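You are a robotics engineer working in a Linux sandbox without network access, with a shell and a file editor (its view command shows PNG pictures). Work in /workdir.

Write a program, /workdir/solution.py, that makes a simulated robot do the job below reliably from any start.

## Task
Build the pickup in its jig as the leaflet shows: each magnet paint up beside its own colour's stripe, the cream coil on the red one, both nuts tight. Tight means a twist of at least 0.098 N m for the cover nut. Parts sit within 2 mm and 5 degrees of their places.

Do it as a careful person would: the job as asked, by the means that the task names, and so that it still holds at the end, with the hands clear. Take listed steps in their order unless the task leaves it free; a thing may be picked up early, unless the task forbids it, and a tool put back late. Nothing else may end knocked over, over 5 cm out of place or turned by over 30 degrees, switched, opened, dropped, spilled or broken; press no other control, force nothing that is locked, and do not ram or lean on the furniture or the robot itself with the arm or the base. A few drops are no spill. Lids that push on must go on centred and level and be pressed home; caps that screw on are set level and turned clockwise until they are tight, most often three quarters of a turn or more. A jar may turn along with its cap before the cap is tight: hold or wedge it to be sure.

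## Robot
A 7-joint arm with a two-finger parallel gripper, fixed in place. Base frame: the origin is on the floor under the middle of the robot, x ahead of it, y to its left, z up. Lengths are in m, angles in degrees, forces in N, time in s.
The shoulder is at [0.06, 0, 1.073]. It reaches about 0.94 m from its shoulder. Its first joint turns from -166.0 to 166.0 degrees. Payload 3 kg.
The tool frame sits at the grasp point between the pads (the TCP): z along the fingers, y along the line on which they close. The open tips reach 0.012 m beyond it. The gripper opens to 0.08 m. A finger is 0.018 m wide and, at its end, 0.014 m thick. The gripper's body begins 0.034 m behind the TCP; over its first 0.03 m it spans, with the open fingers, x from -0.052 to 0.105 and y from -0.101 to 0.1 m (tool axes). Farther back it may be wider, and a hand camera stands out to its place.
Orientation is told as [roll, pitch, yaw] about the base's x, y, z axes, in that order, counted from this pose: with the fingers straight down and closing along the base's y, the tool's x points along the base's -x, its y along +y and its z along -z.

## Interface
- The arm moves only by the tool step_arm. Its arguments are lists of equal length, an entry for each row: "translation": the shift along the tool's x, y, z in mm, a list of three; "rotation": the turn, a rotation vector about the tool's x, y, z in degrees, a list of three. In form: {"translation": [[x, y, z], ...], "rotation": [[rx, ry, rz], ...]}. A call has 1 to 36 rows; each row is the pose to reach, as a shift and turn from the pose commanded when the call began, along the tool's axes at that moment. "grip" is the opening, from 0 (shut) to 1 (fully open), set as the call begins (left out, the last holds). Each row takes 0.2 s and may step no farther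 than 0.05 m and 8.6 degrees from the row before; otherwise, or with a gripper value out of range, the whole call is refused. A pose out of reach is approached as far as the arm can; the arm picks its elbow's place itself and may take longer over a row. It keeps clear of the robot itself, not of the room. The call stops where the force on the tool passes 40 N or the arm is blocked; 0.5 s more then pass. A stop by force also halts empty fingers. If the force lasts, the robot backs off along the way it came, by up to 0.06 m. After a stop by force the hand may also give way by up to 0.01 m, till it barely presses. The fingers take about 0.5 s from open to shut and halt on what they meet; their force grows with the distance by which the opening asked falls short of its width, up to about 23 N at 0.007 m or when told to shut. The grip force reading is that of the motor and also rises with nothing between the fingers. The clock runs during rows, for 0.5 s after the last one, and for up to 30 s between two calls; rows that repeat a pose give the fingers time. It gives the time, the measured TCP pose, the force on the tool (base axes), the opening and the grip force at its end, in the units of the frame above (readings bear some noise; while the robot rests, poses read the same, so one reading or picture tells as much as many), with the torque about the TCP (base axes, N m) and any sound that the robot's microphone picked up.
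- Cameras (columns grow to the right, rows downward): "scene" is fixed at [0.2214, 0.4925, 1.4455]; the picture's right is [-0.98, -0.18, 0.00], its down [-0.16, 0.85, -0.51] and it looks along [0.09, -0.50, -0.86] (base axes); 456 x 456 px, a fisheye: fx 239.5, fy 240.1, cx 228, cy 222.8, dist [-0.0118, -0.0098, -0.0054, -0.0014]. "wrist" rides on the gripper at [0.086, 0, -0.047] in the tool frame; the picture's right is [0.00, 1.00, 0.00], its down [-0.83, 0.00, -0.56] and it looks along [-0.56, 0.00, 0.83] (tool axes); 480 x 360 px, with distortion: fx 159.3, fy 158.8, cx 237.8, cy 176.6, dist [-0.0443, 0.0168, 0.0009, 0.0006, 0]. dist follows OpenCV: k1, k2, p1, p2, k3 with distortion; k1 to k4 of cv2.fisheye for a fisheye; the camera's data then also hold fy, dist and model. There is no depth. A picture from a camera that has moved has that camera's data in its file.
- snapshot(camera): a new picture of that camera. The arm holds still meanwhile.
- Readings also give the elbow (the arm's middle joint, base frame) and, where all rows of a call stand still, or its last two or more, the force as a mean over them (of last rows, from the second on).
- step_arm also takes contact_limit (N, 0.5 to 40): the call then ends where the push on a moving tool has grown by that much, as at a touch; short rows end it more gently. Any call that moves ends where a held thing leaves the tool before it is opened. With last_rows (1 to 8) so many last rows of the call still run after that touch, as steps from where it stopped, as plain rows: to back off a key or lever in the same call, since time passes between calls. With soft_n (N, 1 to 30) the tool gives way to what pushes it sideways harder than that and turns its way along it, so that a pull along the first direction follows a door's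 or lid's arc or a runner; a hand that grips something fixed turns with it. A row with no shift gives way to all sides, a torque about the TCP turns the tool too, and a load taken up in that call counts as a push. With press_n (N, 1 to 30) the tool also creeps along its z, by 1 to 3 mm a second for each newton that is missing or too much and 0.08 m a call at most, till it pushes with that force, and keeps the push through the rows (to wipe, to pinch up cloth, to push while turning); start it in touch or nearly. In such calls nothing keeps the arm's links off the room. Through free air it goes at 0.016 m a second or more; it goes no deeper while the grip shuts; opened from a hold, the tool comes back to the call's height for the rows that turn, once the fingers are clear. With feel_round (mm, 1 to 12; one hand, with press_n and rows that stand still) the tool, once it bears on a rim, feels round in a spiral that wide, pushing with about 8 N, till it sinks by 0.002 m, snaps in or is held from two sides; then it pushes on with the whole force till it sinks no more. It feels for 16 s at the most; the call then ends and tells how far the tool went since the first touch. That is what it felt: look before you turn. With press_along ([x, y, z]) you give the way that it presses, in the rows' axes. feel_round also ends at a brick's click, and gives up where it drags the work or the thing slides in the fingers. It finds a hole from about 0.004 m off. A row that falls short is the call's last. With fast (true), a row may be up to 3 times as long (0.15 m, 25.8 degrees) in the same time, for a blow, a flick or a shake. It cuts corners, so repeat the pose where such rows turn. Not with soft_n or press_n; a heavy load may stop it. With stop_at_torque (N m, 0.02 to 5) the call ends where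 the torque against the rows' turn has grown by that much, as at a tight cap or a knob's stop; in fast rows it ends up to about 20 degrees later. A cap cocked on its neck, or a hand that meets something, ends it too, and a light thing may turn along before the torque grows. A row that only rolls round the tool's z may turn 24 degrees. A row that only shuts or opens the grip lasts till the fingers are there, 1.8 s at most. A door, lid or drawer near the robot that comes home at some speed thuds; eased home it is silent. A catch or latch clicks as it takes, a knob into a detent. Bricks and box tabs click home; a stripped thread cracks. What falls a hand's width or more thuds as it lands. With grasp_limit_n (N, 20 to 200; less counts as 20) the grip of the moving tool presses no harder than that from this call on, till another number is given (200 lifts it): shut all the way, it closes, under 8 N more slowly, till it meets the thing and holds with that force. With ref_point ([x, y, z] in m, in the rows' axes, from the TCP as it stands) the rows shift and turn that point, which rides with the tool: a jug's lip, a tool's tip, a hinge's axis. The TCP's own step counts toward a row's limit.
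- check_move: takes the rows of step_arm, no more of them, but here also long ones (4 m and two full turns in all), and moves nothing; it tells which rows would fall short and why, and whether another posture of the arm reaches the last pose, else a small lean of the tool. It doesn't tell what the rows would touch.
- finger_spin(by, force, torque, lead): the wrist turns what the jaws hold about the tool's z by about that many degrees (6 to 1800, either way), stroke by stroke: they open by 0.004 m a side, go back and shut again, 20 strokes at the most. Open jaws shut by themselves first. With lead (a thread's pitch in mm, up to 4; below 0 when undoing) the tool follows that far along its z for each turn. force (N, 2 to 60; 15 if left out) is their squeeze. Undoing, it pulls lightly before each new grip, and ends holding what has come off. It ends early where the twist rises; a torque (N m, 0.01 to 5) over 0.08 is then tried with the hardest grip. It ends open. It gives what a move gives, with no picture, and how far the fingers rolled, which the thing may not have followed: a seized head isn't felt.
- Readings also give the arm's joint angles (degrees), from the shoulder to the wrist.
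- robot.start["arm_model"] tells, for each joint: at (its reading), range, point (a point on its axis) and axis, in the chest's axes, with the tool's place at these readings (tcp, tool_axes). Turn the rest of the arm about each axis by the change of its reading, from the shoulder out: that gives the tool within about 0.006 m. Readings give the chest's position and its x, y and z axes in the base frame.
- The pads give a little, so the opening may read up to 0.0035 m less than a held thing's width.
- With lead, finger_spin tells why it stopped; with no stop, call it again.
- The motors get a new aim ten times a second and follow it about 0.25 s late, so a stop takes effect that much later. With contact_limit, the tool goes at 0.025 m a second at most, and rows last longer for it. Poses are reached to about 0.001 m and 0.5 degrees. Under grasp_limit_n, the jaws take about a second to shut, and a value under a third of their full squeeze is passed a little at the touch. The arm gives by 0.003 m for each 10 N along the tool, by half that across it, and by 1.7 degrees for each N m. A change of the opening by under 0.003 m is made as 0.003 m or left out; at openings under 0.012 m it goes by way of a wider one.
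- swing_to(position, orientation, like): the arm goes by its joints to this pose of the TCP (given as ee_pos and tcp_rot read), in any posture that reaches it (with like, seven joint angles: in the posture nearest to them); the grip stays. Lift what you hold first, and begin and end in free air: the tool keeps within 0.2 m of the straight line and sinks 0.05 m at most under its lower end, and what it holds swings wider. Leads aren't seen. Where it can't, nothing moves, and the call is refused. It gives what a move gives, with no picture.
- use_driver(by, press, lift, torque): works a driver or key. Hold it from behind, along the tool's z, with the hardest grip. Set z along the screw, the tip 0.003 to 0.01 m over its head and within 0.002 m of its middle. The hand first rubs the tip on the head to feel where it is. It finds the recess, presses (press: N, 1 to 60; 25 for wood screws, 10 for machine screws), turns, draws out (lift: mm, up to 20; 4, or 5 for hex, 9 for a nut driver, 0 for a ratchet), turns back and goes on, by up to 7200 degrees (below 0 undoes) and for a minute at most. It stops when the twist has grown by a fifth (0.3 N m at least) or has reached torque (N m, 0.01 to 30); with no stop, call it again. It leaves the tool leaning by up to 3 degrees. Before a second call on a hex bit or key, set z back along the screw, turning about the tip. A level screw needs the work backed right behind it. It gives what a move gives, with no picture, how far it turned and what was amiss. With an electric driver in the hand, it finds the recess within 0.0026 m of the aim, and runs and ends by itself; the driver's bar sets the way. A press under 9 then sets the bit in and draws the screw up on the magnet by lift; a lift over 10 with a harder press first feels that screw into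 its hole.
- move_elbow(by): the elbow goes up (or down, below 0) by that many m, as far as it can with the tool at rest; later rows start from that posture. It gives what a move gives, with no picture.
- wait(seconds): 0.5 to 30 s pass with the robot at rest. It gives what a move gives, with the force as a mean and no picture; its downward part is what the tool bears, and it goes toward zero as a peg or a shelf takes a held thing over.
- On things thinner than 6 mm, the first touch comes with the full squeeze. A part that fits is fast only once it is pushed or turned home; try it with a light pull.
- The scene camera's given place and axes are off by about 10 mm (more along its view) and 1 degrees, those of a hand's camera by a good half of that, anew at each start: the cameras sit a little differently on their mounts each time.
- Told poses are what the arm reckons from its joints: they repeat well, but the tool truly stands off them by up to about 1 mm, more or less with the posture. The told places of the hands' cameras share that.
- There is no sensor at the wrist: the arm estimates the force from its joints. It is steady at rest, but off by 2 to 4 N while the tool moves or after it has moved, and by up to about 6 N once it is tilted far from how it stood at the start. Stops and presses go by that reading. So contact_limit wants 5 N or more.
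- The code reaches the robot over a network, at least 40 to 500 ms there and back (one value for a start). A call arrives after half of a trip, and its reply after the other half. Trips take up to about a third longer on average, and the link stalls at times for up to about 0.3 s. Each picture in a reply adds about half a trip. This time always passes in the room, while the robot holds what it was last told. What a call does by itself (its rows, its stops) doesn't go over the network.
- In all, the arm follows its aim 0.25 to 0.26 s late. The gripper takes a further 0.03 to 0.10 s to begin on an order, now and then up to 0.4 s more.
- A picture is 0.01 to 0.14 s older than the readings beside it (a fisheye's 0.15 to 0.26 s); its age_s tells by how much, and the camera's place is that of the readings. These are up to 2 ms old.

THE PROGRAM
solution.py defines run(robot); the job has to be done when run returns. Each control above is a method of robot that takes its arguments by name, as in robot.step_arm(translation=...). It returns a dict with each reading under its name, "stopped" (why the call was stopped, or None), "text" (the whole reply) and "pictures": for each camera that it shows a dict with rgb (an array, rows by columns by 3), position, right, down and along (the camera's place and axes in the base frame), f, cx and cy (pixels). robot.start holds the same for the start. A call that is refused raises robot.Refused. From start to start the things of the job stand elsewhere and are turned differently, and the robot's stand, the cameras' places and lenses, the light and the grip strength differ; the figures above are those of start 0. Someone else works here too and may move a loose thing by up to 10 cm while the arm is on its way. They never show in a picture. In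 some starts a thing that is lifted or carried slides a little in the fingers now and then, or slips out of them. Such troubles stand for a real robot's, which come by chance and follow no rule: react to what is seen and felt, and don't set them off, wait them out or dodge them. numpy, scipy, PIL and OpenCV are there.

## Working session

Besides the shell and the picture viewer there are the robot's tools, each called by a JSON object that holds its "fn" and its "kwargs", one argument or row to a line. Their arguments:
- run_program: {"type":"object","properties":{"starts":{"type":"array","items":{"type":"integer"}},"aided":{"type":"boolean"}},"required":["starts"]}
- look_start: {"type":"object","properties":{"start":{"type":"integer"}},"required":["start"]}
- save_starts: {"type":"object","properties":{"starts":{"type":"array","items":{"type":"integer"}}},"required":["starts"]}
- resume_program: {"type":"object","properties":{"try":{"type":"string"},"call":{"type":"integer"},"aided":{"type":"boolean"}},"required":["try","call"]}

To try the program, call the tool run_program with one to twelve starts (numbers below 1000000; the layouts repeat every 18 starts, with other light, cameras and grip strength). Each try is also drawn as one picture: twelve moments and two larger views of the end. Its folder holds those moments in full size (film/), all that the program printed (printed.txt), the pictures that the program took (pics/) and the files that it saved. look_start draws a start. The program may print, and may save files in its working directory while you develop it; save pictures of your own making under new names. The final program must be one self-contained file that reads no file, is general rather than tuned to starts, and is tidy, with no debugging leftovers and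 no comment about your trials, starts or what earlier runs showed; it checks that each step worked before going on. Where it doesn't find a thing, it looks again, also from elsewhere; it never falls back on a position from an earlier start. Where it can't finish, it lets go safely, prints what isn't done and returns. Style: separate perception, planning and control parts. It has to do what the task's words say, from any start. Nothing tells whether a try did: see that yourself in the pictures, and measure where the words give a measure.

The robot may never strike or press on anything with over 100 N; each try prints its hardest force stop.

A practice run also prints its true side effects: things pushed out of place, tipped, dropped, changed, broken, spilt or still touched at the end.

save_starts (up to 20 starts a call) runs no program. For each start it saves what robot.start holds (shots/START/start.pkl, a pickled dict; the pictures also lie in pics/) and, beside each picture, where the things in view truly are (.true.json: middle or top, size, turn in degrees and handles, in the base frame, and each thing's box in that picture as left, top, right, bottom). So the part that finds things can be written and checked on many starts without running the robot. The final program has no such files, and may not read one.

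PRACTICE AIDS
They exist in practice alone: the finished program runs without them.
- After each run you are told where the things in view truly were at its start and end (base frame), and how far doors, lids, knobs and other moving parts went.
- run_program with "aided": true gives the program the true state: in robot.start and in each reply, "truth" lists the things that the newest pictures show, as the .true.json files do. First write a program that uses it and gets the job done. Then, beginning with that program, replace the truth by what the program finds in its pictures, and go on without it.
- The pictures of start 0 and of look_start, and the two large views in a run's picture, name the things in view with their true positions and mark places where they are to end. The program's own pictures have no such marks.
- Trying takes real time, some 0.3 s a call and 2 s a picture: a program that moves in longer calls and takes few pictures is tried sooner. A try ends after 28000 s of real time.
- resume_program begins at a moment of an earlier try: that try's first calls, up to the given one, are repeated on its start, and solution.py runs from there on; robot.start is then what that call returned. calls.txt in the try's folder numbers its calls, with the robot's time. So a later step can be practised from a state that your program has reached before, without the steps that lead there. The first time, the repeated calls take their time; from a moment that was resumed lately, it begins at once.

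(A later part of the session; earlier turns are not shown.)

```bash
cd /workdir && cat src/p7_plan.py
```

```text
# ======================================================================================
# Planning: the leaflet's steps, and how the parts are held (mm)
# ======================================================================================

@dataclass(frozen=True, eq=False)
class Seat:
    """One part's place in the pickup, and the way in."""
    kind: Kind
    at: tuple        # in the jig's frame
    tip: float       # the fingertips over the part's underside
    hover: float     # the part over its place for the last look
    release: float   # the part over its place as the fingers open; a neighbour may keep them from going lower
    opening: float   # of the fingers as they let go


BUILD = [
    Seat(BASEPLATE, (0, 0, 0), 7, 9, -0.5, 64),
    Seat(RED_MAGNET, (0, -ROW_Y, 2), 1.5, 18, -0.5, 28),
    Seat(BLUE_MAGNET, (0, ROW_Y, 2), 2.5, 18, 4.3, 28),
    Seat(BLACK_COIL, (0, ROW_Y, 8), 7, 12, -0.5, 28),
    Seat(CREAM_COIL, (0, -ROW_Y, 8), 10.5, 18, 4.3, 28),
    *[Seat(POLE, (x, y, 8), 13, 23, 8, 15) for x in HOLE_XS for y in (ROW_Y, -ROW_Y)],
    Seat(COVER, (0, 0, 8.5), 7, 22, -1, 68),
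    *[Seat(NUT, (x, 0, 25), 4, 16, 0, 26) for x in STUD_XS],
]

NUT_TORQUE = 0.098    # N m, for a tight nut
NUT_PITCH = 0.7
NUT_TURNS = 6.6       # from the thread's start to the cover


@dataclass(frozen=True)
class Handling:
    width: float     # between the pads
    opening: float   # of the fingers on the way down
    tips: tuple      # heights of the fingertips over the underside, best first
    fitting: list    # places of the fingers (x, y, yaw) from which the part can go into its seat
    spare: list      # further ones, good for moving it


def along(*offsets):
    return [(x, 0, yaw) for x in offsets for yaw in (0, 180)]


def around(*offsets):
    return [(*(offset * heading(yaw))[:2], yaw) for offset in offsets for yaw in range(0, 360, 15)]


HANDLING = {
    BASEPLATE: Handling(52.6, 66, (7, 10.5), along(-26, 26), along(-38, 38)),
    **dict.fromkeys(MAGNETS, Handling(22, 31, (1.5,), along(0), along(-13, 13))),
    **dict.fromkeys(COILS, Handling(22.4, 33, (7, 10.5), along(0), along(-18, 18))),
    COVER: Handling(57.6, 70, (7, 13.4), along(0), along(-20, 20)),
    POLE: Handling(9.5, 21, (13,), around(0), around(-4, 4)),
    LYING_POLE: Handling(9.5, 19, (1.8,), [], along(0, -5, 5)),
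    NUT: Handling(15, 26, (4,), around(0), around(-4, 4)),
    REST: Handling(8, 20, (8,), [], list(product((-29, 29), (-46, -30, 0, 30, 46), (90, 270)))),
}

# A lying pole is taken with the tool leaning one way and stood up with it leaning the other.
SCOOP_LEAN, STAND_LEAN = 40, -50
SCOOP_AT = np.array([7.8, 0.0, 16.4]) * MM


# ======================================================================================
# Planning: reach and room
# ======================================================================================

def wrist_turn(tool):
    """The tool's heading from the line out of the shoulder, unwrapped as the wrist's range has it."""
    return wrap(tool.yaw - bearing(tool.p - SHOULDER) - 45) + 45


def reach_left(tool):
    """How much farther the arm could stretch with the tool at this pose."""
    wrist, axis = tool.p - SHOULDER, tool.R[:, 2]
    return 0.719 - np.hypot(wrist @ axis - 0.207, np.linalg.norm(np.cross(wrist, axis)) - 0.088)


def strain(tool):
    """The cost of a pose to the arm; infinite where it can't be taken."""
    if reach_left(tool) < 4 * MM or not -108 < wrist_turn(tool) < 198:
        return np.inf
    return 0.3 * ((wrist_turn(tool) - 45) / 150) ** 2 + np.exp(-reach_left(tool) / (8 * MM))


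def reachable(tool, spare=3 * MM):
    """The pose, drawn in towards the shoulder as far as the arm needs."""
    while reach_left(tool) < spare:
        tool = tool.shifted(MM * (SHOULDER - tool.p) / np.linalg.norm(SHOULDER - tool.p))
    return tool


def line(start, end, step=0.03):
    """Poses from just after `start` to `end`, each within a row's limits of the one before."""
    count = int(np.ceil(max(np.linalg.norm(end.p - start.p) / step, start.angle_to(end) / 8.2, 1e-6)))
    return [start.towards(end, k / count) for k in range(1, count + 1)]


def riders(rest, things):
    """The magnets that lie on the rest."""
    return [thing for thing in things if thing.kind in MAGNETS and flat_distance(thing.pose.p, rest.pose.p) < 0.06]


def centred(pose, kind):
    """A part's pose in the tool's frame, once the pads have squared it between them."""
    middle, axes = pose.at(kind.half[2] * UP), pose.R
    if not kind.round:
        axes = Rotation.align_vectors([[0, np.sign(axes[1, 1]), 0]], [axes[:, 1]])[0].as_matrix() @ axes
    return Pose(middle * (1, 0, 1) - axes @ (kind.half[2] * UP), axes)


class Hand:
    """The room that the hand takes: its body, the fingers' sweep from `width` to `opening` (mm), and its load."""

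    def __init__(self, opening, width=None, load=None):
        inner, outer = (opening if width is None else width) / 2, opening / 2
        boxes = [((-35, -105, -250), (35, 105, -31)), ((-55, -53, -250), (108, 53, -31))]
        for side, (half, thickness, end) in product((-1, 1), ((9, 14, TIP / MM), (10, 19, 2), (12, 28, -8))):
            low, high = sorted((side * inner, side * (outer + thickness)))
            boxes.append(((-half, low, -250), (half, high, end)))
        self.low, self.high = np.array(boxes, float).transpose(1, 0, 2) * MM
        self.corners = np.array([corner for box in zip(self.low, self.high) for corner in product(*zip(*box))])
        self.tips = self.corners[self.corners[:, 2] > TIP - MM]
        self.load = load

    def gaps(self, tool, points):
        """The distance from each box to the nearest of the points."""
        local = tool.local(points)[:, None]
        gaps = np.linalg.norm(local - np.clip(local, self.low, self.high), axis=2).min(0, initial=1.0)
        if self.load:
            local = (tool @ self.load.pose).local(points)
            far = np.array([self.load.kind.size[0] / 2, self.load.kind.size[1] / 2, 250]) * MM
            beyond = local - np.clip(local, far * (-1, -1, 0), far)
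            gaps = np.append(gaps, np.linalg.norm(beyond, axis=1).min(initial=1.0))
        return gaps


class Planner:
    """Chooses grasps, viewpoints, free spots and routes on a surveyed bench."""

    WALL_X = -0.54    # the bench's left end stands against a wall

    def __init__(self, survey, snags):
        self.survey, self.snags = survey, snags
        self.bench = survey.sheet.frame

    def obstacles(self, but=(), near=None):
        points = np.vstack([self.survey.clutter] + [thing.pose.at(thing.kind.tops)
                                                    for thing in self.survey.things if thing not in but])
        return points if near is None else points[np.linalg.norm((points - near)[:, :2], axis=1) < 0.3]

    def crowding(self, tool, hand, points, least=1 * MM):
        """The cost of the hand's nearness to the points; infinite within `least` of them, the bench or the wall."""
        corners = tool.at(hand.corners)
        if ((corners[self.survey.depth(corners) > 0, 2] < BENCH_Z + least).any()
                or self.bench.local(corners)[:, 0].min() < self.WALL_X + least):
            return np.inf
        if hand.load:
            corners = np.vstack([corners, (tool @ hand.load.pose).at(hand.load.kind.tops[::7] * (1, 1, 0))])
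        near = ((points > corners.min(0) - 0.015) & (points < corners.max(0) + 0.015)).all(1)
        gaps = hand.gaps(tool, points[near])
        return np.exp(-gaps / (3 * MM)).sum() if gaps.min() >= least else np.inf

    def toil(self, tool):
        """The cost of a pose to the arm, and of its likeness to those that went wrong."""
        alike = sum(flat_distance(tool.p, snag.p) < 0.02 and tool.angle_to(snag) < 20 for snag in self.snags)
        return strain(tool) + (2 * alike if alike < 2 else np.inf)

    def cheapest(self, options, hand, points, least=1 * MM):
        """The best tool pose of options [(cost, pose)], or None."""
        best, best_cost = None, np.inf
        options = [(cost + self.toil(tool), tool) for cost, tool in options]
        for cost, tool in sorted(options, key=lambda option: option[0]):
            if cost < best_cost and (cost := cost + self.crowding(tool, hand, points, least)) < best_cost:
                best, best_cost = tool, cost
        return best

    def best_grasp(self, thing, options, but=()):
        """The best of the options, as the tool's pose in the thing's frame; None if there is no room or reach."""
        handling = HANDLING[thing.kind]
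        tool = self.cheapest([(cost, thing.pose @ grasp) for cost, grasp in options],
                             Hand(handling.opening, handling.width), self.obstacles([thing, *but], thing.pose.p))
        return tool and thing.pose.inverse() @ tool

    @staticmethod
    def grasp_at(handle, tip, pitch=0.0, roll=0.0):
        x, y, yaw = handle
        axes = turn("z", yaw) @ FINGERS_DOWN @ turn("yx", (pitch, roll))
        return Pose(np.array([x, y, tip]) * MM - TIP * axes[:, 2], axes)

    def fitting_grasp(self, thing, seat, place):
        """A level grasp from which the thing can go straight to its place."""
        grasps = [self.grasp_at(handle, seat.tip) for handle in HANDLING[thing.kind].fitting]
        return self.best_grasp(thing, [(strain(self.tool_at(place, seat.kind, grasp)), grasp) for grasp in grasps])

    def any_grasp(self, thing, but=(), bound_for=None):
        """A grasp that is good for moving the thing, if possible all the way to a pose; the tool leans if it must."""
        handling = HANDLING[thing.kind]
        rolls = (0, -6, 6, -12, 12) if thing.kind in MAGNETS else (0,)
        handles, options = handling.fitting + handling.spare, []
        for handle, tip, pitch, roll in product(handles, handling.tips, range(-30, 43, 6), rolls):
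            cost = 0.3 * (handle in handling.spare) + (tip != handling.tips[0]) + abs(pitch) / 15 + abs(roll) / 6
            tip = max(tip, 1.8 + 9 * abs(np.sin(np.radians(pitch))) * (thing.kind not in MAGNETS))
            grasp = self.grasp_at(handle, tip, pitch, roll)
            if thing.kind.round:    # the pads have to reach well down its middle line, or it slips out from under them
                cost += 8 * MM / max(TIP - grasp.local(2 * thing.kind.half[2] * UP)[2], 0.1 * MM)
            if bound_for:
                cost += min(strain(bound_for @ grasp), 5)
            options.append((cost, grasp))
        return self.best_grasp(thing, options, but)

    def scoop(self, pole):
        """The leaning grasp from which a lying pole can be stood up."""
        grasp = Pose.tool(SCOOP_AT, 0, SCOOP_LEAN)
        return self.best_grasp(pole, [(0, Pose.level([0, 0, 0], yaw) @ grasp) for yaw in (0, 180)])

    def blocker(self, thing):
        """A loose part that can be grasped, and without which the thing could be."""
        near = [other for other in self.survey.loose if other is not thing and other.kind is not REST
                and flat_distance(other.pose.p, thing.pose.p) < 0.15]
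        near.sort(key=lambda other: flat_distance(other.pose.p, thing.pose.p))
        return near[0] if near and self.any_grasp(thing, but=near) and self.any_grasp(near[0]) else None

    def tool_at(self, place, kind, grasp):
        """The tool's pose that puts a part, so grasped, in its place."""
        if kind.round:
            turns = [self.bench.yaw + 180 - (place @ grasp).yaw]
        else:
            turns = [0] if kind in COILS else [0, 180]
        return min((place @ Pose.level([0, 0, 0], yaw) @ grasp for yaw in turns), key=strain)

    def viewpoint(self, thing, yaw):
        """A tool pose from which the camera looks down on the thing from close by."""
        top, options = thing.pose.at_height(thing.top).p, []
        for spin, ahead, height, lean in product(range(-180, 180, 30), np.arange(-0.1, 0.12, 0.03),
                                                 (0.045, 0.07, 0.1, 0.14), (0, 35)):
            tool = Pose.tool(top + ahead * heading(yaw + spin) + height * UP, yaw + spin, lean)
            _, down, away = (tool @ Pose(CAMERA_AT, CAMERA_AXES)).local(top)
            if -0.8 < down / away < 0.6:
                options.append((abs(spin) / 120 + 20 * abs(0.05 - ahead) + 15 * height + lean / 35, tool))
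        return self.cheapest(options, Hand(FULL_GAP / MM), self.obstacles(near=top), least=10 * MM)

    def overlook(self, place, yaw, lowest):
        """A tool pose with the camera over a place and looking nearly straight down."""
        options = []
        for spin, height in product(range(-180, 180, 30), lowest + np.array([0, 0.02, 0.05, 0.1])):
            tool = Pose.tool(np.zeros(3), yaw + spin, 25)
            options.append((abs(spin) / 120 + 40 * height, tool.shifted(place + height * UP - tool.at(CAMERA_AT))))
        return self.cheapest(options, Hand(FULL_GAP / MM), self.obstacles(near=place), least=10 * MM)

    def probe(self, thing):
        """The tool's pose with the shut fingertips on the middle of a thing."""
        tool = Pose.tool(thing.pose.p, self.bench.yaw + 180)
        points = np.vstack([self.obstacles(near=tool.p), thing.pose.at(thing.kind.tops)])
        under = points[(np.abs(tool.local(points))[:, :2] < (9 * MM, 14 * MM)).all(1)]
        return tool.at_height(under[:, 2].max() + TIP)

    def above(self, tool, hand, least):
        """The tool lifted by `least`, or by as much more as the hand needs to be clear."""
        points = self.obstacles(near=tool.p)
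        poses = [tool.lifted(by) for by in np.arange(least, 0.3, 0.004)]
        return next((pose for pose in poses if self.crowding(pose, hand, points, 5 * MM) < np.inf), poses[-1])

    def free_spots(self, kind, near):
        """Poses on the bare bench with room round a part, the handiest first."""
        tree = KDTree(self.obstacles()[:, :2])
        rim = kind.tops[::max(1, len(kind.tops) // 60)]
        spots = []
        for x, y, yaw in product(np.arange(-0.36, 0.34, 0.015), np.arange(-0.21, 0.12, 0.015), range(0, 360, 90)):
            spot = self.bench @ Pose.level([x, y, 0], yaw)
            if self.survey.depth(spot.p) > 0.04 and flat_distance(spot.p, SHOULDER) < 0.74:
                room = tree.query(spot.at(rim)[:, :2], distance_upper_bound=0.05)[0].min()
                if room > 0.015:
                    spots.append((flat_distance(spot.p, near) - 15 * min(room, 0.045), spot))
        return [spot for _, spot in sorted(spots, key=lambda entry: entry[0])]

    def put_down(self, load, near, suits=lambda thing: True):
        """The tool's pose that sets the load down where it has room, and if possible where it `suits` what follows."""
        handling, points, grasp = HANDLING[load.kind], self.obstacles(), load.pose.inverse()
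        hand, fallback = Hand(handling.opening, handling.width), None
        for spot in self.free_spots(load.kind, near)[:200]:
            tool = spot @ grasp
            tool = tool.lifted(max(0.0, BENCH_Z + 1.2 * MM - tool.at(hand.tips)[:, 2].min()))
            if strain(tool) < 0.4 and self.crowding(tool.lifted(0.012), hand, points, 6 * MM) < np.inf:
                if suits(Thing(load.kind, spot)):
                    return tool
                fallback = fallback or tool
        return fallback

    def stand_up(self, load, near):
        """The tool's pose that stands a scooped pole by the front edge, with the camera hanging over that edge."""
        front, options = self.survey.sheet.y[self.survey.front], []
        for x in np.arange(-0.4, 0.36, 0.02):
            tool = Pose.tool(np.zeros(3), self.bench.yaw + 90, STAND_LEAN)
            foot = (tool @ load.pose).at(np.array([(-10, 0, 4.75), (10, 0, 4.75)]) * MM)
            tool = tool.shifted(self.bench.at([x, front + 0.048, 0]) - foot[foot[:, 2].argmin()])
            options.append((flat_distance(tool.p, near) + 10 * max(0.0, 0.5 - flat_distance(tool.p, SHOULDER)), tool))
        return self.cheapest(options, Hand(40, 0), self.obstacles(), least=1 * MM)

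    def slide(self, rest):
        """Where the rest can be slid to bring its magnets nearer."""
        tree = KDTree(self.obstacles([rest, *riders(rest, self.survey.loose)])[:, :2])
        for distance, veer in product((0.065, 0.05, 0.035), (0, -20, 20, -40, 40)):
            shift = distance * heading(bearing(SHOULDER - rest.pose.p) + veer)
            swept = np.vstack([rest.pose.at(REST.tops) + share * shift for share in (0.5, 1)])
            if tree.query(swept[:, :2])[0].min() > 5 * MM:
                return rest.pose.shifted(shift)
        return None

    def rough_grasp(self, fallen, tipping=False):
        """A grasp on a fallen part: the tool's pose, and the part's width and the fingers' opening (mm).

        For tipping a nut, the tool leans so that it can swing the nut's top upwards.
        """
        kind, points, options = fallen.kind, self.obstacles(near=fallen.middle.p), []
        step = {"upright": 30, "sideways": 90}.get(fallen.lie, 180) if kind.round else 180
        spins = (180,) if tipping and step == 90 else range(0, 360, step)
        leans = (-30, -24, -18) if tipping else (0, -18, 18, 36)
        offsets = (0, -5, 5) if kind.small else (-28, 28, -38, 38) if kind is BASEPLATE else (0, -14, 14, -28, 28)
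        for spin, along in product(spins, offsets):
            frame = Pose.level(fallen.middle.p, fallen.yaw + spin) @ Pose.level([along * MM, 0, 0])
            x, y, z = frame.local(fallen.skin).T / MM
            y, z = y[np.abs(x) < 9], z[np.abs(x) < 9]
            width, flank = np.ptp(y), min(z[y < y.min() + 0.5].max(), z[y > y.max() - 0.5].max())
            for depth, play, lean in product((7, 4.5, 2.8), (12, 7, 4), leans):
                tool = Pose.tool(frame.at(np.array([0, y.min() + width / 2, flank - depth]) * MM), frame.yaw, lean)
                lowest = BENCH_Z + (1.5 + 9 * abs(tool.R[2, 0])) * MM
                tool = tool.at_height(max(tool.p[2], lowest)).shifted(-TIP * tool.R[:, 2])
                cost = (abs(along) * MM / kind.half[0] + 3 / depth + 10 / play + abs(lean - leans[0]) / 15
                        + 2 * (step == 90 and spin % 180 > 0))
                if (toil := self.toil(tool)) < 1.5:
                    options.append((cost + toil, tool, width, width + play))
        for _, tool, width, opening in sorted(options, key=lambda option: option[0]):
            if opening * MM < FULL_GAP and self.crowding(tool, Hand(opening, width), points) < np.inf:
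                return tool, width, opening
        return None

    @staticmethod
    def rough_load(fallen, tool, tipping):
        """What stands for a roughly held part when it is set down: its flattest way, unless it is to tip over."""
        body = tool.local(fallen.skin)
        tips = np.array([(x, 0, TIP + MM) for x in (-9 * MM, 9 * MM)])
        leans = [SCOOP_LEAN] if tipping else range(-15, SCOOP_LEAN, 5)
        held = min((Pose.tool(np.zeros(3), 0, lean) for lean in leans),
                   key=lambda pose: np.ptp(pose.at(body)[:, 2]) + 0.02 * MM * pose.tilt)
        foot = np.r_[held.at(body.mean(0))[:2], held.at(np.vstack([body, tips]))[:, 2].min()]
        return Thing(fallen.kind, held.shifted(-foot).inverse())

    def way_out(self, fallen):
        """The shift that best draws a fallen part clear of its neighbours and to where it can be grasped."""
        skin, points = fallen.skin, self.obstacles()
        barriers = KDTree(points[(points[:, 2] <= BENCH_Z) | (points[:, 2] > skin[:, 2].min() + 2 * MM), :2])
        inward = heading(bearing(self.bench.at([0, -0.1, 0]) - fallen.middle.p))

        def merit(way):
            swept = np.vstack([skin + by * way for by in (0.01, 0.02, 0.03)])
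            room = np.minimum(barriers.query(swept[:, :2])[0] / 0.015, 1).mean()
            freed = self.rough_grasp(Fallen(fallen.kind, fallen.middle.shifted(0.03 * way))) is not None
            return room + 0.2 * freed + 0.15 * way @ inward + 0.1 * abs(way @ heading(fallen.yaw))

        return 0.03 * max((heading(fallen.yaw + spin) for spin in range(0, 360, 30)), key=merit)

    def drag(self, fallen, shift):
        """The tool's pose with the shut fingertips on a fallen part, from which they can draw it along."""
        skin, options = fallen.skin, []
        for yaw, lean, ahead, aside in product(range(0, 360, 30), (0, -12, 12, -24, 24), (0, -5, 5), (0, -9, 9)):
            tips = Pose.level(fallen.middle.p, yaw) @ Pose.level([ahead * MM, aside * MM, 0])
            x, y, z = tips.local(skin).T
            height = (z + x * np.tan(np.radians(lean)))[(np.abs(x) < 9 * MM) & (np.abs(y) < 14 * MM)].max()
            tool = Pose.tool(tips.p + height * UP, yaw, lean)
            options.append(((abs(ahead) + abs(aside) + abs(lean)) / 10 + strain(tool.shifted(shift)),
                            tool.shifted(-TIP * tool.R[:, 2])))
        points = np.vstack([self.obstacles(near=fallen.middle.p), self.survey.clutter - shift])
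        return self.cheapest(options, Hand(0), points, 0.5 * MM)

    def can_fall(self, kind, foot):
        """Whether there is bare bench for a part to fall flat at this pose."""
        flat = foot.at(kind.tops)
        return self.survey.depth(flat).min() > 0.012 and KDTree(flat[:, :2]).query(
            self.obstacles(near=foot.p)[:, :2])[0].min(initial=1) > 5 * MM

    def can_pass(self, poses, hand):
        points = self.obstacles(near=poses[0].p)
        return all(self.toil(pose) < 1.5 and self.crowding(pose, hand, points) < np.inf for pose in poses)

    def topple(self, fallen):
        """The shut fingertips' pose on the rim of a part that stands on its edge, and the shift that tips it over.

        A magnet has to fall onto its bare side. None without room.
        """
        _, height, thickness = 2 * fallen.kind.half
        foot, yaw = fallen.middle.at_height(BENCH_Z).p, bearing(-fallen.middle.R[:, 2])
        for way, spin in product((yaw,) if fallen.kind in MAGNETS else (yaw, yaw + 180), (0, 180)):
            tool = Pose.tool(foot + (thickness / 2 + 5.5 * MM) * heading(way) + (height + TIP) * UP, way + spin)
            shift = (thickness + 4 * MM) * heading(way)
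            flat = Pose.level(foot + (thickness + height) / 2 * heading(way), way + 90)
            end = tool.shifted(shift).lifted(thickness - height)
            if self.can_fall(fallen.kind, flat) and self.can_pass([tool, end], Hand(0)):
                return tool, shift
        return None

    def somersault(self, fallen):
        """The tool's way that takes a magnet by one end and stands it past upright on the other; None without room."""
        length, grasp = 2 * fallen.kind.half[0], self.grasp_at((86, 0, 180), 2.7, -8)
        for yaw in (fallen.yaw, fallen.yaw + 180):
            foot = Pose.level(fallen.middle.p - length / 2 * heading(yaw), yaw).at_height(BENCH_Z)
            poses = [foot @ Pose(angle / 50 * MM * UP, turn("y", -angle)) @ grasp for angle in np.linspace(0, 100, 26)]
            # The wrist bends only so far back, so the magnet has to fall across the arm's line.
            sideways = -0.6 < heading(yaw) @ heading(bearing(foot.p - SHOULDER)) < 0.3
            flat = foot @ Pose.level([-0.6 * length, 0, 0])
            if sideways and self.can_fall(fallen.kind, flat) and self.can_pass(poses, Hand(31, 22)):
                return poses
        return None

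    def off_wall(self, tool, hand):
        """The pose, shifted along the bench as far as the hand needs to be well clear of the wall."""
        beyond = self.WALL_X + 11 * MM - self.bench.local(tool.at(hand.corners))[:, 0].min()
        return tool.shifted(max(beyond, 0) * self.bench.R[:, 0])

    def route(self, start, end, hand):
        """The lowest way between two poses that keeps clear of everything; None if there is none."""
        spin = wrist_turn(end) - wrist_turn(start) + wrap(bearing(end.p - SHOULDER) - bearing(start.p - SHOULDER))
        unspun = Pose(end.p, turn("z", -spin) @ end.R)
        count = int(np.ceil(max(np.linalg.norm(end.p - start.p) / 0.015, (abs(spin) + start.angle_to(unspun)) / 4, 1)))
        shares, points = np.linspace(0, 1, count + 1), self.obstacles()
        axes = [turn("z", spin * share) @ start.towards(unspun, share).R for share in shares]
        for height in np.arange(min(start.p[2], end.p[2]), BENCH_Z + 0.4, 0.008):
            first, last = (pose.at_height(max(height, pose.p[2])) for pose in (start, end))
            way = [self.off_wall(reachable(Pose(first.towards(last, share).p, R)), hand)
                   for share, R in zip(shares, axes)]
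            if all(self.crowding(pose, hand, points, 10 * MM) < np.inf for pose in way):
                return line(start, first) + way[:-1:2] + [last] + line(last, end)
        return None
```

```bash
cd /workdir && cat src/p6_lost.py src/p5_parts.py
```

```text
# ======================================================================================
# Perception: a part that has fallen, and may lie any way up and on anything
# ======================================================================================

BARE, WOODEN, WORK, UNKNOWN = range(4)
# Surfaces of one colour: how far their tint strays, and how surely it rules out a part, which may mirror the wood.
PLAINS = [(BARE, 0.1, 1.0), (WOODEN, 0.15, 0.4)]
OVERTURNED = Pose(np.zeros(3), turn("x", 180))


@dataclass
class Fallen:
    kind: Kind
    middle: Pose    # its z axis points out of a magnet's paint, and out of what is thought to be a nut's top

    @staticmethod
    def like(thing):
        """The same for a part that is known."""
        middle = thing.pose.lifted(thing.kind.half[2])
        if thing.kind is LYING_POLE:
            middle = Pose(middle.p, middle.R @ turn("y", 90))
        return Fallen(thing.kind.part, middle)

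    @property
    def skin(self):
        return self.middle.at(self.kind.skin()[0])

    @property
    def lie(self):
        """One of "upright", "sideways" and "askew"."""
        slopes = np.degrees(np.arccos(np.minimum(np.abs(self.middle.R[2]), 1)))
        leeway = 25 if self.kind.small else 10
        if slopes[2] < leeway:
            return "upright"
        return "sideways" if (slopes[2] > 90 - leeway if self.kind.round else slopes[1] < leeway) else "askew"

    @property
    def on_bench(self):
        height = self.kind.half[2 if self.lie == "upright" else 1]
        return self.lie != "askew" and self.middle.p[2] < BENCH_Z + height + 3 * MM

    @property
    def upside_down(self):
        return self.kind in (NUT, *MAGNETS) and self.middle.R[2, 2] < 0

    @property
    def yaw(self):
        """The heading of its length."""
        return bearing(self.middle.R[:, 2 if self.kind.round else 0])

    def is_at(self, seat):
        """Whether it may have dropped into a seat; of a pole in its hole too little shows to tell how it stands."""
        off = flat_distance(self.middle.p, seat.p)
        if self.kind.small:
            return off < 6 * MM
        level = self.lie == "upright" and not self.upside_down
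        return level and off < 2.5 * MM and abs(wrap(self.yaw - seat.yaw, 180)) < 4

    def thing(self):
        """The level part that stands for it."""
        kind = LYING_POLE if self.kind is POLE and self.lie != "upright" else self.kind
        foot = BENCH_Z if self.on_bench else self.skin[:, 2].min()
        return Thing(kind, Pose.level(self.middle.p, self.yaw).at_height(foot), 3.0)


@dataclass
class Record:
    """Views of the jig from a time when the work was in order, and the parts that have come or may have gone since."""
    views: list
    strays: list


class Witness:
    """One view's evidence on a sheet: 1 where it shows something that shouldn't be there, -1 where it doesn't."""

    def __init__(self, view, earlier, sheet, heights, labels):
        self.view, self.sheet, self.eye = view, sheet, view.camera.p
        self.foot = sheet.index(self.eye)
        self.depth, label = self.cast(heights, labels)
        colours, seen = sheet.lay(view)
        tint = tint_of(cv2.GaussianBlur(colours, (0, 0), 0.7))
        seen &= np.linalg.norm(sheet.points - self.eye, axis=-1) < 0.36
        self.evidence = np.zeros(seen.shape, np.float32)
        for plain, leeway, denial in PLAINS:
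            cells = seen & sheet.shrunk(label == plain, 2 * MM)
            if cells.any():
                stray = np.linalg.norm((tint[cells] - np.median(tint[cells], 0))[:, 1:], axis=1)
                self.evidence[cells] = (1 + denial) * ramp(stray, leeway, 2 * leeway) - denial
        if earlier:
            cells = seen & ~sheet.shrunk(label != WORK, 2 * MM) & sheet.shrunk(label != UNKNOWN, 2 * MM)
            before = tint_of(cv2.GaussianBlur(sheet.lay(earlier)[0], (0, 0), 0.7))
            jostled = np.clip(tint, cv2.erode(before, sheet.disc(2 * MM)), cv2.dilate(before, sheet.disc(2 * MM)))
            self.evidence[cells] = sum(ramp(np.linalg.norm((tint - was)[cells] * (1, 2, 2), axis=1), 0.1, 0.3)
                                       for was in (before, jostled)) - 1
        self.evidence = np.pad(cv2.GaussianBlur(self.evidence, (0, 0), 1.0)[1:-1, 1:-1], 1)    # none beyond the sheet

    def nearness(self, z):
        return (self.eye[2] - z) / (self.eye[2] - BENCH_Z)

    def cast(self, heights, labels):
        """The height and label at which each line of sight first meets something known."""
        depth, label = np.full(heights.shape, BENCH_Z), labels.copy()
        for z in BENCH_Z + np.r_[1.5:50:1.5, 55:140:10] * MM:
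            scale = self.nearness(z)
            zoom, flags = np.c_[scale * np.eye(2), (1 - scale) * self.foot], cv2.INTER_NEAREST | cv2.WARP_INVERSE_MAP
            there, what = (cv2.warpAffine(layer, zoom, heights.shape[::-1], flags=flags) for layer in (heights, labels))
            depth[there >= z], label[there >= z] = z, what[there >= z]
        return depth, label

    def says(self, points):
        """The evidence for each point; none where it would be hidden."""
        cells = self.sheet.cells(self.foot + (self.sheet.index(points) - self.foot) / self.nearness(points[..., 2:]))
        return self.evidence[cells] * (points[..., 2] > self.depth[cells] - 1.5 * MM)


class Search:
    """Fits a part's body to all that the views show beyond what is known to be there."""

    def __init__(self, kind, survey, sheet, views, work_views, record):
        self.kind, self.sheet = kind, sheet
        ground = survey.ground[survey.sheet.cells(survey.sheet.index(sheet.points))].astype(np.float32)
        walls = cv2.dilate(ground * (ground > BENCH_Z + 30 * MM), sheet.disc(12 * MM))
        self.heights = np.maximum(ground, walls)
        labels = np.where(np.abs(self.heights - BENCH_Z) < MM, BARE, UNKNOWN).astype(np.uint8)
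        fixtures = {JIG: WORK, HOLDER: WOODEN, REST: WOODEN}
        # What the survey took for a small loose part may be a bit of the fallen one.
        doubtful = [thing for thing in survey.loose
                    if thing.kind.small and not (kind.small and thing.belief > Survey.CERTAIN)]
        for thing in record.strays + [thing for thing in survey.things if thing not in doubtful]:
            label = WORK if thing in survey.built else fixtures.get(thing.kind, UNKNOWN)
            for cells, top in thing.plan(sheet):
                cells &= self.heights < top
                self.heights[cells], labels[cells] = top, label
        self.floor = np.maximum(self.heights, BENCH_Z) + (walls > 0)    # nothing comes to rest on the walls
        pairs = [(view, None) for view in views] + list(zip(work_views, record.views))
        self.witnesses = [witness for witness in (Witness(*pair, sheet, self.heights, labels) for pair in pairs)
                          if witness.evidence.any()]

    def shown(self, skin, middles, axes):
        """For each placement, the areas (mm2) of its outlines that the views bear out, and that they speak of."""
        points, normals = (np.einsum("hij,nj->hni", axes, vectors).astype(np.float32) for vectors in skin)
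        points += middles[:, None]
        borne, spoken = 0.0, 1.0
        for witness in self.witnesses:
            towards = witness.eye - middles
            towards /= np.linalg.norm(towards, axis=1, keepdims=True)
            areas = np.maximum(np.einsum("hni,hi->hn", normals, towards), 0)
            evidence = witness.says(points) * areas
            borne, spoken = borne + evidence.sum(1), spoken + np.abs(evidence).sum(1)
        return borne, spoken

    def rate(self, middles, axes):
        """High where the body fills what is shown and stands free of the rest."""
        body, grown = (self.shown(self.kind.skin(by), middles, axes)[0] for by in (0.0, 3.0))
        return 1.4 * body - 0.4 * grown

    def resting(self, middles, axes):
        """The middles at the heights at which the bodies bear on what is under them."""
        points = np.einsum("hij,nj->hni", axes, self.kind.skin(-1.5)[0])
        under = self.floor[self.sheet.cells(self.sheet.index(points + middles[:, None]))]
        return np.c_[middles[:, :2], (under - points[..., 2]).max(1) + 1.5 * MM]

    def seeds(self):
        """Rough placements (middles, axes), the likeliest first."""
        kind, points = self.kind, np.dstack([self.sheet.points[..., :2], self.floor])
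        votes = np.max([sum(witness.says(points + rise * MM * UP) for witness in self.witnesses)
                        for rise in (5, 14)], 0)
        votes = cv2.GaussianBlur(votes.astype(np.float32), (0, 0), 0.6 * kind.half[1] / self.sheet.cell)
        spots = [points[spot] for _, spot in self.sheet.peaks(votes, 40, 0.8 * kind.half[1])]
        ways = [turn("xz", (roll, yaw)) for roll in (0, 90) for yaw in range(0, 180, 30 if kind.round else 12)]
        middles, axes = map(np.array, zip(*product(spots, ways)))
        middles = self.resting(middles, axes)
        order = np.argsort(-self.shown(kind.skin(), middles, axes)[0])
        return middles[order], axes[order]

    def refine(self, start, level):
        """Climbs from a placement to the best one near it, tipping it or not; gives its rating and the placement."""
        chance, best, middle, axes, sunk = np.random.default_rng(0), -np.inf, start.p, start.R, 0.0
        half = self.kind.half
        reach = half[1:].max() / 2
        swing = reach / half[[1, 0, 0]].clip(half[2])
        for spread in np.geomspace(1, 0.1, 12):
            steps = spread * chance.normal(size=(50, 6)) * (chance.random((50, 6)) < 0.6)
            if level:
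                tried = Rotation.from_rotvec(steps[:, 5:] * swing[2] * UP).as_matrix() @ axes
                sinks = np.zeros(len(steps))
            else:
                tried = axes @ Rotation.from_rotvec(steps[:, 3:] * swing).as_matrix()
                sinks = sunk + steps[:, 2] * reach / 2
            middles = self.resting(middle + steps[:, :3] * reach, tried) - sinks[:, None] * UP
            ratings = self.rate(middles, tried) - 15 * np.abs(sinks) / MM
            if ratings[k := ratings.argmax()] > best:
                best, middle, axes, sunk = ratings[k], middles[k], tried[k], sinks[k]
        return best, Pose(middle, axes)

    def find(self, seats=(), top=UP):
        """The part as it lies, or None; it may have dropped into one of the seats, and its top may face as given."""
        kind, starts = self.kind, []
        for start in map(Pose, *self.seeds()):
            if len(starts) < 4 and all(flat_distance(start.p, other.p) > 2 * kind.half[1]
                                       or abs(start.R[:, 2] @ other.R[:, 2]) < 0.6 for other in starts):
                starts.append(start)
        level = [self.refine(start, True) for start in starts]
        tipped = [self.refine(start, False) for _, start in level]
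        seated = [(self.rate(place.p[None], place.R[None])[0], place)
                  for place in (seat.lifted(kind.half[2]) for seat in seats)]
        options = [(favour * rating, rating, pose) for favour, found in ((1.15, seated), (1.1, level), (1, tipped))
                   for rating, pose in found]
        _, rating, middle = max(options, key=lambda option: option[0])
        (borne,), (spoken,) = self.shown(kind.skin(), middle.p[None], middle.R[None])
        hidden = kind.small or any(map(Fallen(kind, middle).is_at, seats))
        least = (3.5 if hidden else 8) * kind.half[0] * kind.half[1] / MM ** 2
        if borne < least or (rating < borne if kind.small else borne < 0.25 * spoken):
            return None
        if kind is NUT:
            middle = self.nut_by_edges(middle)
        return Fallen(kind, max(middle, middle @ OVERTURNED,
                                key=lambda way: self.paint_on(way) if kind in MAGNETS else way.R[:, 2] @ top))

    def nut_by_edges(self, middle):
        """A nut's pose from its rims and hole, as its bulk is much the same whichever way up it is."""
        views = sorted((witness.view for witness in self.witnesses if witness.view.sees(middle.p)),
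                       key=lambda view: np.linalg.norm(view.camera.p - middle.p))[:5]
        ways = np.array([middle.R, np.eye(3)] + [turn("xz", (90, yaw)) for yaw in range(0, 180, 30)])
        starts = map(Pose, self.resting(np.tile(middle.p, (len(ways), 1)), ways), ways)
        pose, met = max((fit_pose(views, tumbled_nut_outline, start, (3, 3, 3, 20, 20, 0)) for start in starts),
                        key=lambda fit: fit[1])
        return pose if met > 0.45 else middle

    def paint_on(self, middle):
        """How much of a magnet's +z face shows paint; a middling share if no view shows that face."""
        face = middle.at([(x, 0, self.kind.half[2]) for x in np.linspace(-0.03, 0.03, 7)])
        views = [witness.view for witness in self.witnesses if witness.view.sees(face).all()
                 and middle.local(witness.eye)[2] > 0.2 * np.linalg.norm(witness.eye - middle.p)]
        tints = [tint_of(view.sample(view.project(face[None]))) - view.bench_tint for view in views]
        return materials_of(np.vstack(tints))["red" if self.kind is RED_MAGNET else "blue"].mean() if views else 0.4
# ======================================================================================
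# Perception: what the parts look like (mm, from the middle of each part's underside)
# ======================================================================================

STUD_XS = (-61.0, 61.0)
ROW_Y = 12.8
HOLE_XS = (-36, -18, 0, 18, 36)


def studs_outline(eye):
    return joined([flanks(x, 0, 10, 23.1, 4.4, eye, YELLOWER) + ring(x, 0, 23.1, 4.4, YELLOWER).far_side(eye)
                   for x in STUD_XS])


def baseplate_outline(eye):
    rim = oblong(0, 0, 14.2, 100.6, 52.6, EITHER).far_side(eye)
    foot = oblong(0, 0, 0, 100.6, 52.6, EITHER).near_side(eye)
    return (rim.only((np.abs(rim.points[:, 0]) > 17 * MM) & (np.abs(rim.points[:, 1]) > 9 * MM))
            + foot.only(np.abs(foot.points[:, 1]) > 9 * MM) + studs_outline(eye))


def magnet_outline(paint):
    return lambda eye: oblong(0, 0, 6.1, 94.0, 19.4, paint)


def coil_outline(shade):
    def outline(eye):
        top = oblong(0, 0, 14.2, 95.3, 22.4, shade)
        top = top.only((np.abs(top.points[:, 0]) < 37 * MM) | (np.abs(top.points[:, 1]) < 3 * MM))
        holes = [ring(x, 0, 14.2, 4.95, DARKER) for x in HOLE_XS]
        return joined([top if shade is BRIGHTER else top.far_side(eye)] + holes)
    return outline


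def cover_outline(eye):
    sides = oblong(0, 0, 16.6, 105.1, 57.6, DARKER).far_side(eye) + oblong(0, 0, 0, 105.1, 57.6, DARKER).near_side(eye)
    holes = [ring(x, y, 16.6, 5.57, DARKER, 16) for x in HOLE_XS for y in (-ROW_Y, ROW_Y)]
    holes += [ring(x, 0, 16.6, 2.6, EITHER, 12) for x in STUD_XS]
    return joined([sides.only(np.abs(sides.points[:, 1]) > 17 * MM)] + holes)


def nut_outline(eye):
    return ring(0, 0, 11, 7.5, BRIGHTER + YELLOWER, 32) + ring(0, 0, 11, 2.2, DARKER, 12)


def tumbled_nut_outline(eye):
    """From the nut's middle, whichever way up it is."""
    face = np.copysign(5.5, eye[2])
    return (ring(0, 0, face, 7.5, EITHER) + ring(0, 0, face, 2.2, DARKER, 12)
            + ring(0, 0, -face, 7.5, EITHER).near_side(eye) + flanks(0, 0, -5.5, 5.5, 7.5, eye, YELLOWER))


def lying_pole_outline(eye):
    return oblong(0, 0, 7.5, 20, 7.2, WARMER)


def rest_outline(eye):
    return oblong(0, 0, 5, 120, 96, WARMER).far_side(eye) + oblong(0, 0, 0, 120, 96, WARMER).near_side(eye)


def holder_outline(eye):
    return joined([ring(k * 33, y, 16, 5.3, DARKER, 12) for k in range(-2, 3) for y in (-18, 18)])


def bar(material, length, width):
    """Pattern of a bar: terms (weight, material, x, y, length, width)."""
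    return [(1, material, 0, 0, length - 3, width - 3)] + [
        term for side in (-1, 1) for term in ((-0.3, material, 0, side * (width / 2 + 5), length, 4),
                                              (-0.2, material, side * (length / 2 + 5), 0, 4, width))]


def spot(material, diameter):
    """Pattern of a disc."""
    return [(1.45, material, 0, 0, 0.7 * diameter, 0.7 * diameter), (-1.5, material, 0, 0, 2 * diameter, 2 * diameter)]


@dataclass(frozen=True, eq=False)
class Kind:
    name: str
    size: tuple
    outline: object = None
    pattern: list = ()
    face: float = 15     # the height at which the pattern shows
    blocks: list = ()    # (x, y, length, width, top), where the plain box of `size` is too coarse
    body: tuple = ()     # its size without its ears

    @property
    def round(self):
        return self.size[0] == self.size[1]

    @property
    def small(self):
        return self.size[0] <= 20

    @property
    def part(self):
        """The kind of part that it is, however it lies."""
        return POLE if self is LYING_POLE else self

    @property
    def solid(self):
        return self.blocks or [(0, 0, *self.size)]

    @cached_property
    def tops(self):
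        """Points (m) spread over the upper faces."""
        points = np.array([(x + along, y + across, top) for x, y, length, width, top in self.solid
                           for along in np.linspace(-length / 2, length / 2, int(length / 3) + 2)
                           for across in np.linspace(-width / 2, width / 2, int(width / 3) + 2)])
        if self.round:
            points[:, :2] /= np.maximum(2 * np.linalg.norm(points[:, :2], axis=1, keepdims=True) / self.size[0], 1)
        return points * MM

    @property
    def half(self):
        """Half the size of the body, in m."""
        return np.array(self.body or self.size) * MM / 2

    @cache
    def skin(self, grown=0.0):
        """Points all over the body, from its middle, and their outward normals, as long as their areas (mm2)."""
        half = self.half / MM + grown
        spacing = max(2.0, np.sqrt(8 * half @ np.roll(half, 1) / 450))
        points, normals = [], []
        for axis, side in product(range(3), (-1, 1)):
            ticks = [np.arange(1 - count, count, 2) / count for count in np.ceil(2 * half / spacing)]
            ticks[axis] = [side]
            face = np.array(list(product(*ticks))) * half
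            outward, area = np.tile(side * np.eye(3)[axis], (len(face), 1)), 4 * half.prod() / half[axis] / len(face)
            radius = np.linalg.norm(face[:, :2], axis=1, keepdims=True)
            if self.round and axis < 2:
                outward, area = face * (1, 1, 0) / radius, area * np.pi / 4
                face = face * UP + half[0] * outward
            keep = (radius[:, 0] < half[0]) | (axis < 2) | (not self.round)
            points.append(face[keep] * MM)
            normals.append(outward[keep] * area)
        return np.vstack(points), np.vstack(normals)


def mirrored(*blocks):
    """The blocks with their mirror images in both axes."""
    return sorted({(i * x, j * y, *size) for x, y, *size in blocks for i in (-1, 1) for j in (-1, 1)})


BASEPLATE = Kind("baseplate", (136, 52.6, 36), baseplate_outline,
                 bar("pale", 101, 53) + [(0.4, "brass", x, 0, 10, 10) for x in STUD_XS], 8,
                 mirrored((0, 0, 101, 53, 2), (59.5, 0, 17, 16, 2), (33.6, 25.5, 33.6, 1.8, 14.2),
                          (33.6, 0, 33.6, 1.8, 14.2), (49.5, 0, 1.8, 53, 14.2), (61, 0, 9, 9, 23.1), (61, 0, 4, 4, 36)),
                 body=(101, 53, 14.2))
RED_MAGNET = Kind("red magnet", (96, 22, 6), magnet_outline(REDDER), bar("red", 94, 20), 6)
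BLUE_MAGNET = Kind("blue magnet", (96, 22, 6), magnet_outline(BLUER), bar("blue", 94, 20), 6)
MAGNETS = (RED_MAGNET, BLUE_MAGNET)
CREAM_COIL = Kind("cream coil", (96, 22.4, 14), coil_outline(BRIGHTER),
                  bar("pale", 96, 23) + [(-0.1, "pale", x, 0, 5, 5) for x in HOLE_XS] + [(0.3, "pale", 0, 0, 90, 20)])
BLACK_COIL = Kind("black coil", (96, 22.4, 14), coil_outline(DARKER), bar("dark", 96, 23))
COILS = (CREAM_COIL, BLACK_COIL)
COVER = Kind("cover", (142, 57.6, 16.6), cover_outline, [(1, "dark", 0, 0, 101, 54)] + [
    (weight, "dark", side * x, side * y, length, width) for side in (-1, 1)
    for weight, x, y, length, width in ((-0.3, 0, 35, 105, 4), (0.1, 62, 0, 12, 12))], 15,
             [(0, 0, 106, 58, 16.6), (0, 0, 142, 26, 16.6)], body=(105, 57.6, 16.6))
REST = Kind("magnet rest", (120, 96, 14), rest_outline, bar("wood or paint", 120, 96), 8,
            mirrored((0, 0, 120, 96, 5), (29, 0, 8, 96, 14)))
HOLDER = Kind("pole holder", (170, 76, 16), holder_outline, bar("wood", 170, 76))
JIG = Kind("jig", (186, 100, 12), blocks=mirrored((0, 0, 186, 100, 12), (37, 29.8, 22, 5, 17), (71, 0, 5, 24, 17)))
NUT = Kind("nut", (15, 15, 11), nut_outline, spot("brass", 15), 11)
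POLE = Kind("pole piece", (9.5, 9.5, 20), face=20)
LYING_POLE = Kind("lying pole piece", (20, 9.5, 9.5), lying_pole_outline, bar("steel", 20, 9), 8)


@dataclass(eq=False)
class Thing:
    kind: Kind
    pose: Pose
    belief: float = 1.0

    @property
    def top(self):
        return self.pose.p[2] + self.kind.size[2] * MM

    def matches(self, other):
        return self.kind is other.kind and np.linalg.norm(self.pose.p - other.pose.p) < 5 * MM

    def plan(self, sheet, margin=0.0):
        """The cells under each of its blocks, with the height of the block's top."""
        return [(sheet.covered(self.pose @ Pose.level([x * MM, y * MM, 0]), length + 2 * margin, width + 2 * margin),
                 self.pose.p[2] + top * MM) for x, y, length, width, top in self.kind.solid]

    def footprint(self, sheet, margin=0.0):
        return np.any([cells for cells, _ in self.plan(sheet, margin)], 0)


def footprints(things, sheet, margin=0.0):
    return np.any([sheet.blank()] + [thing.footprint(sheet, margin) for thing in things], 0)
```

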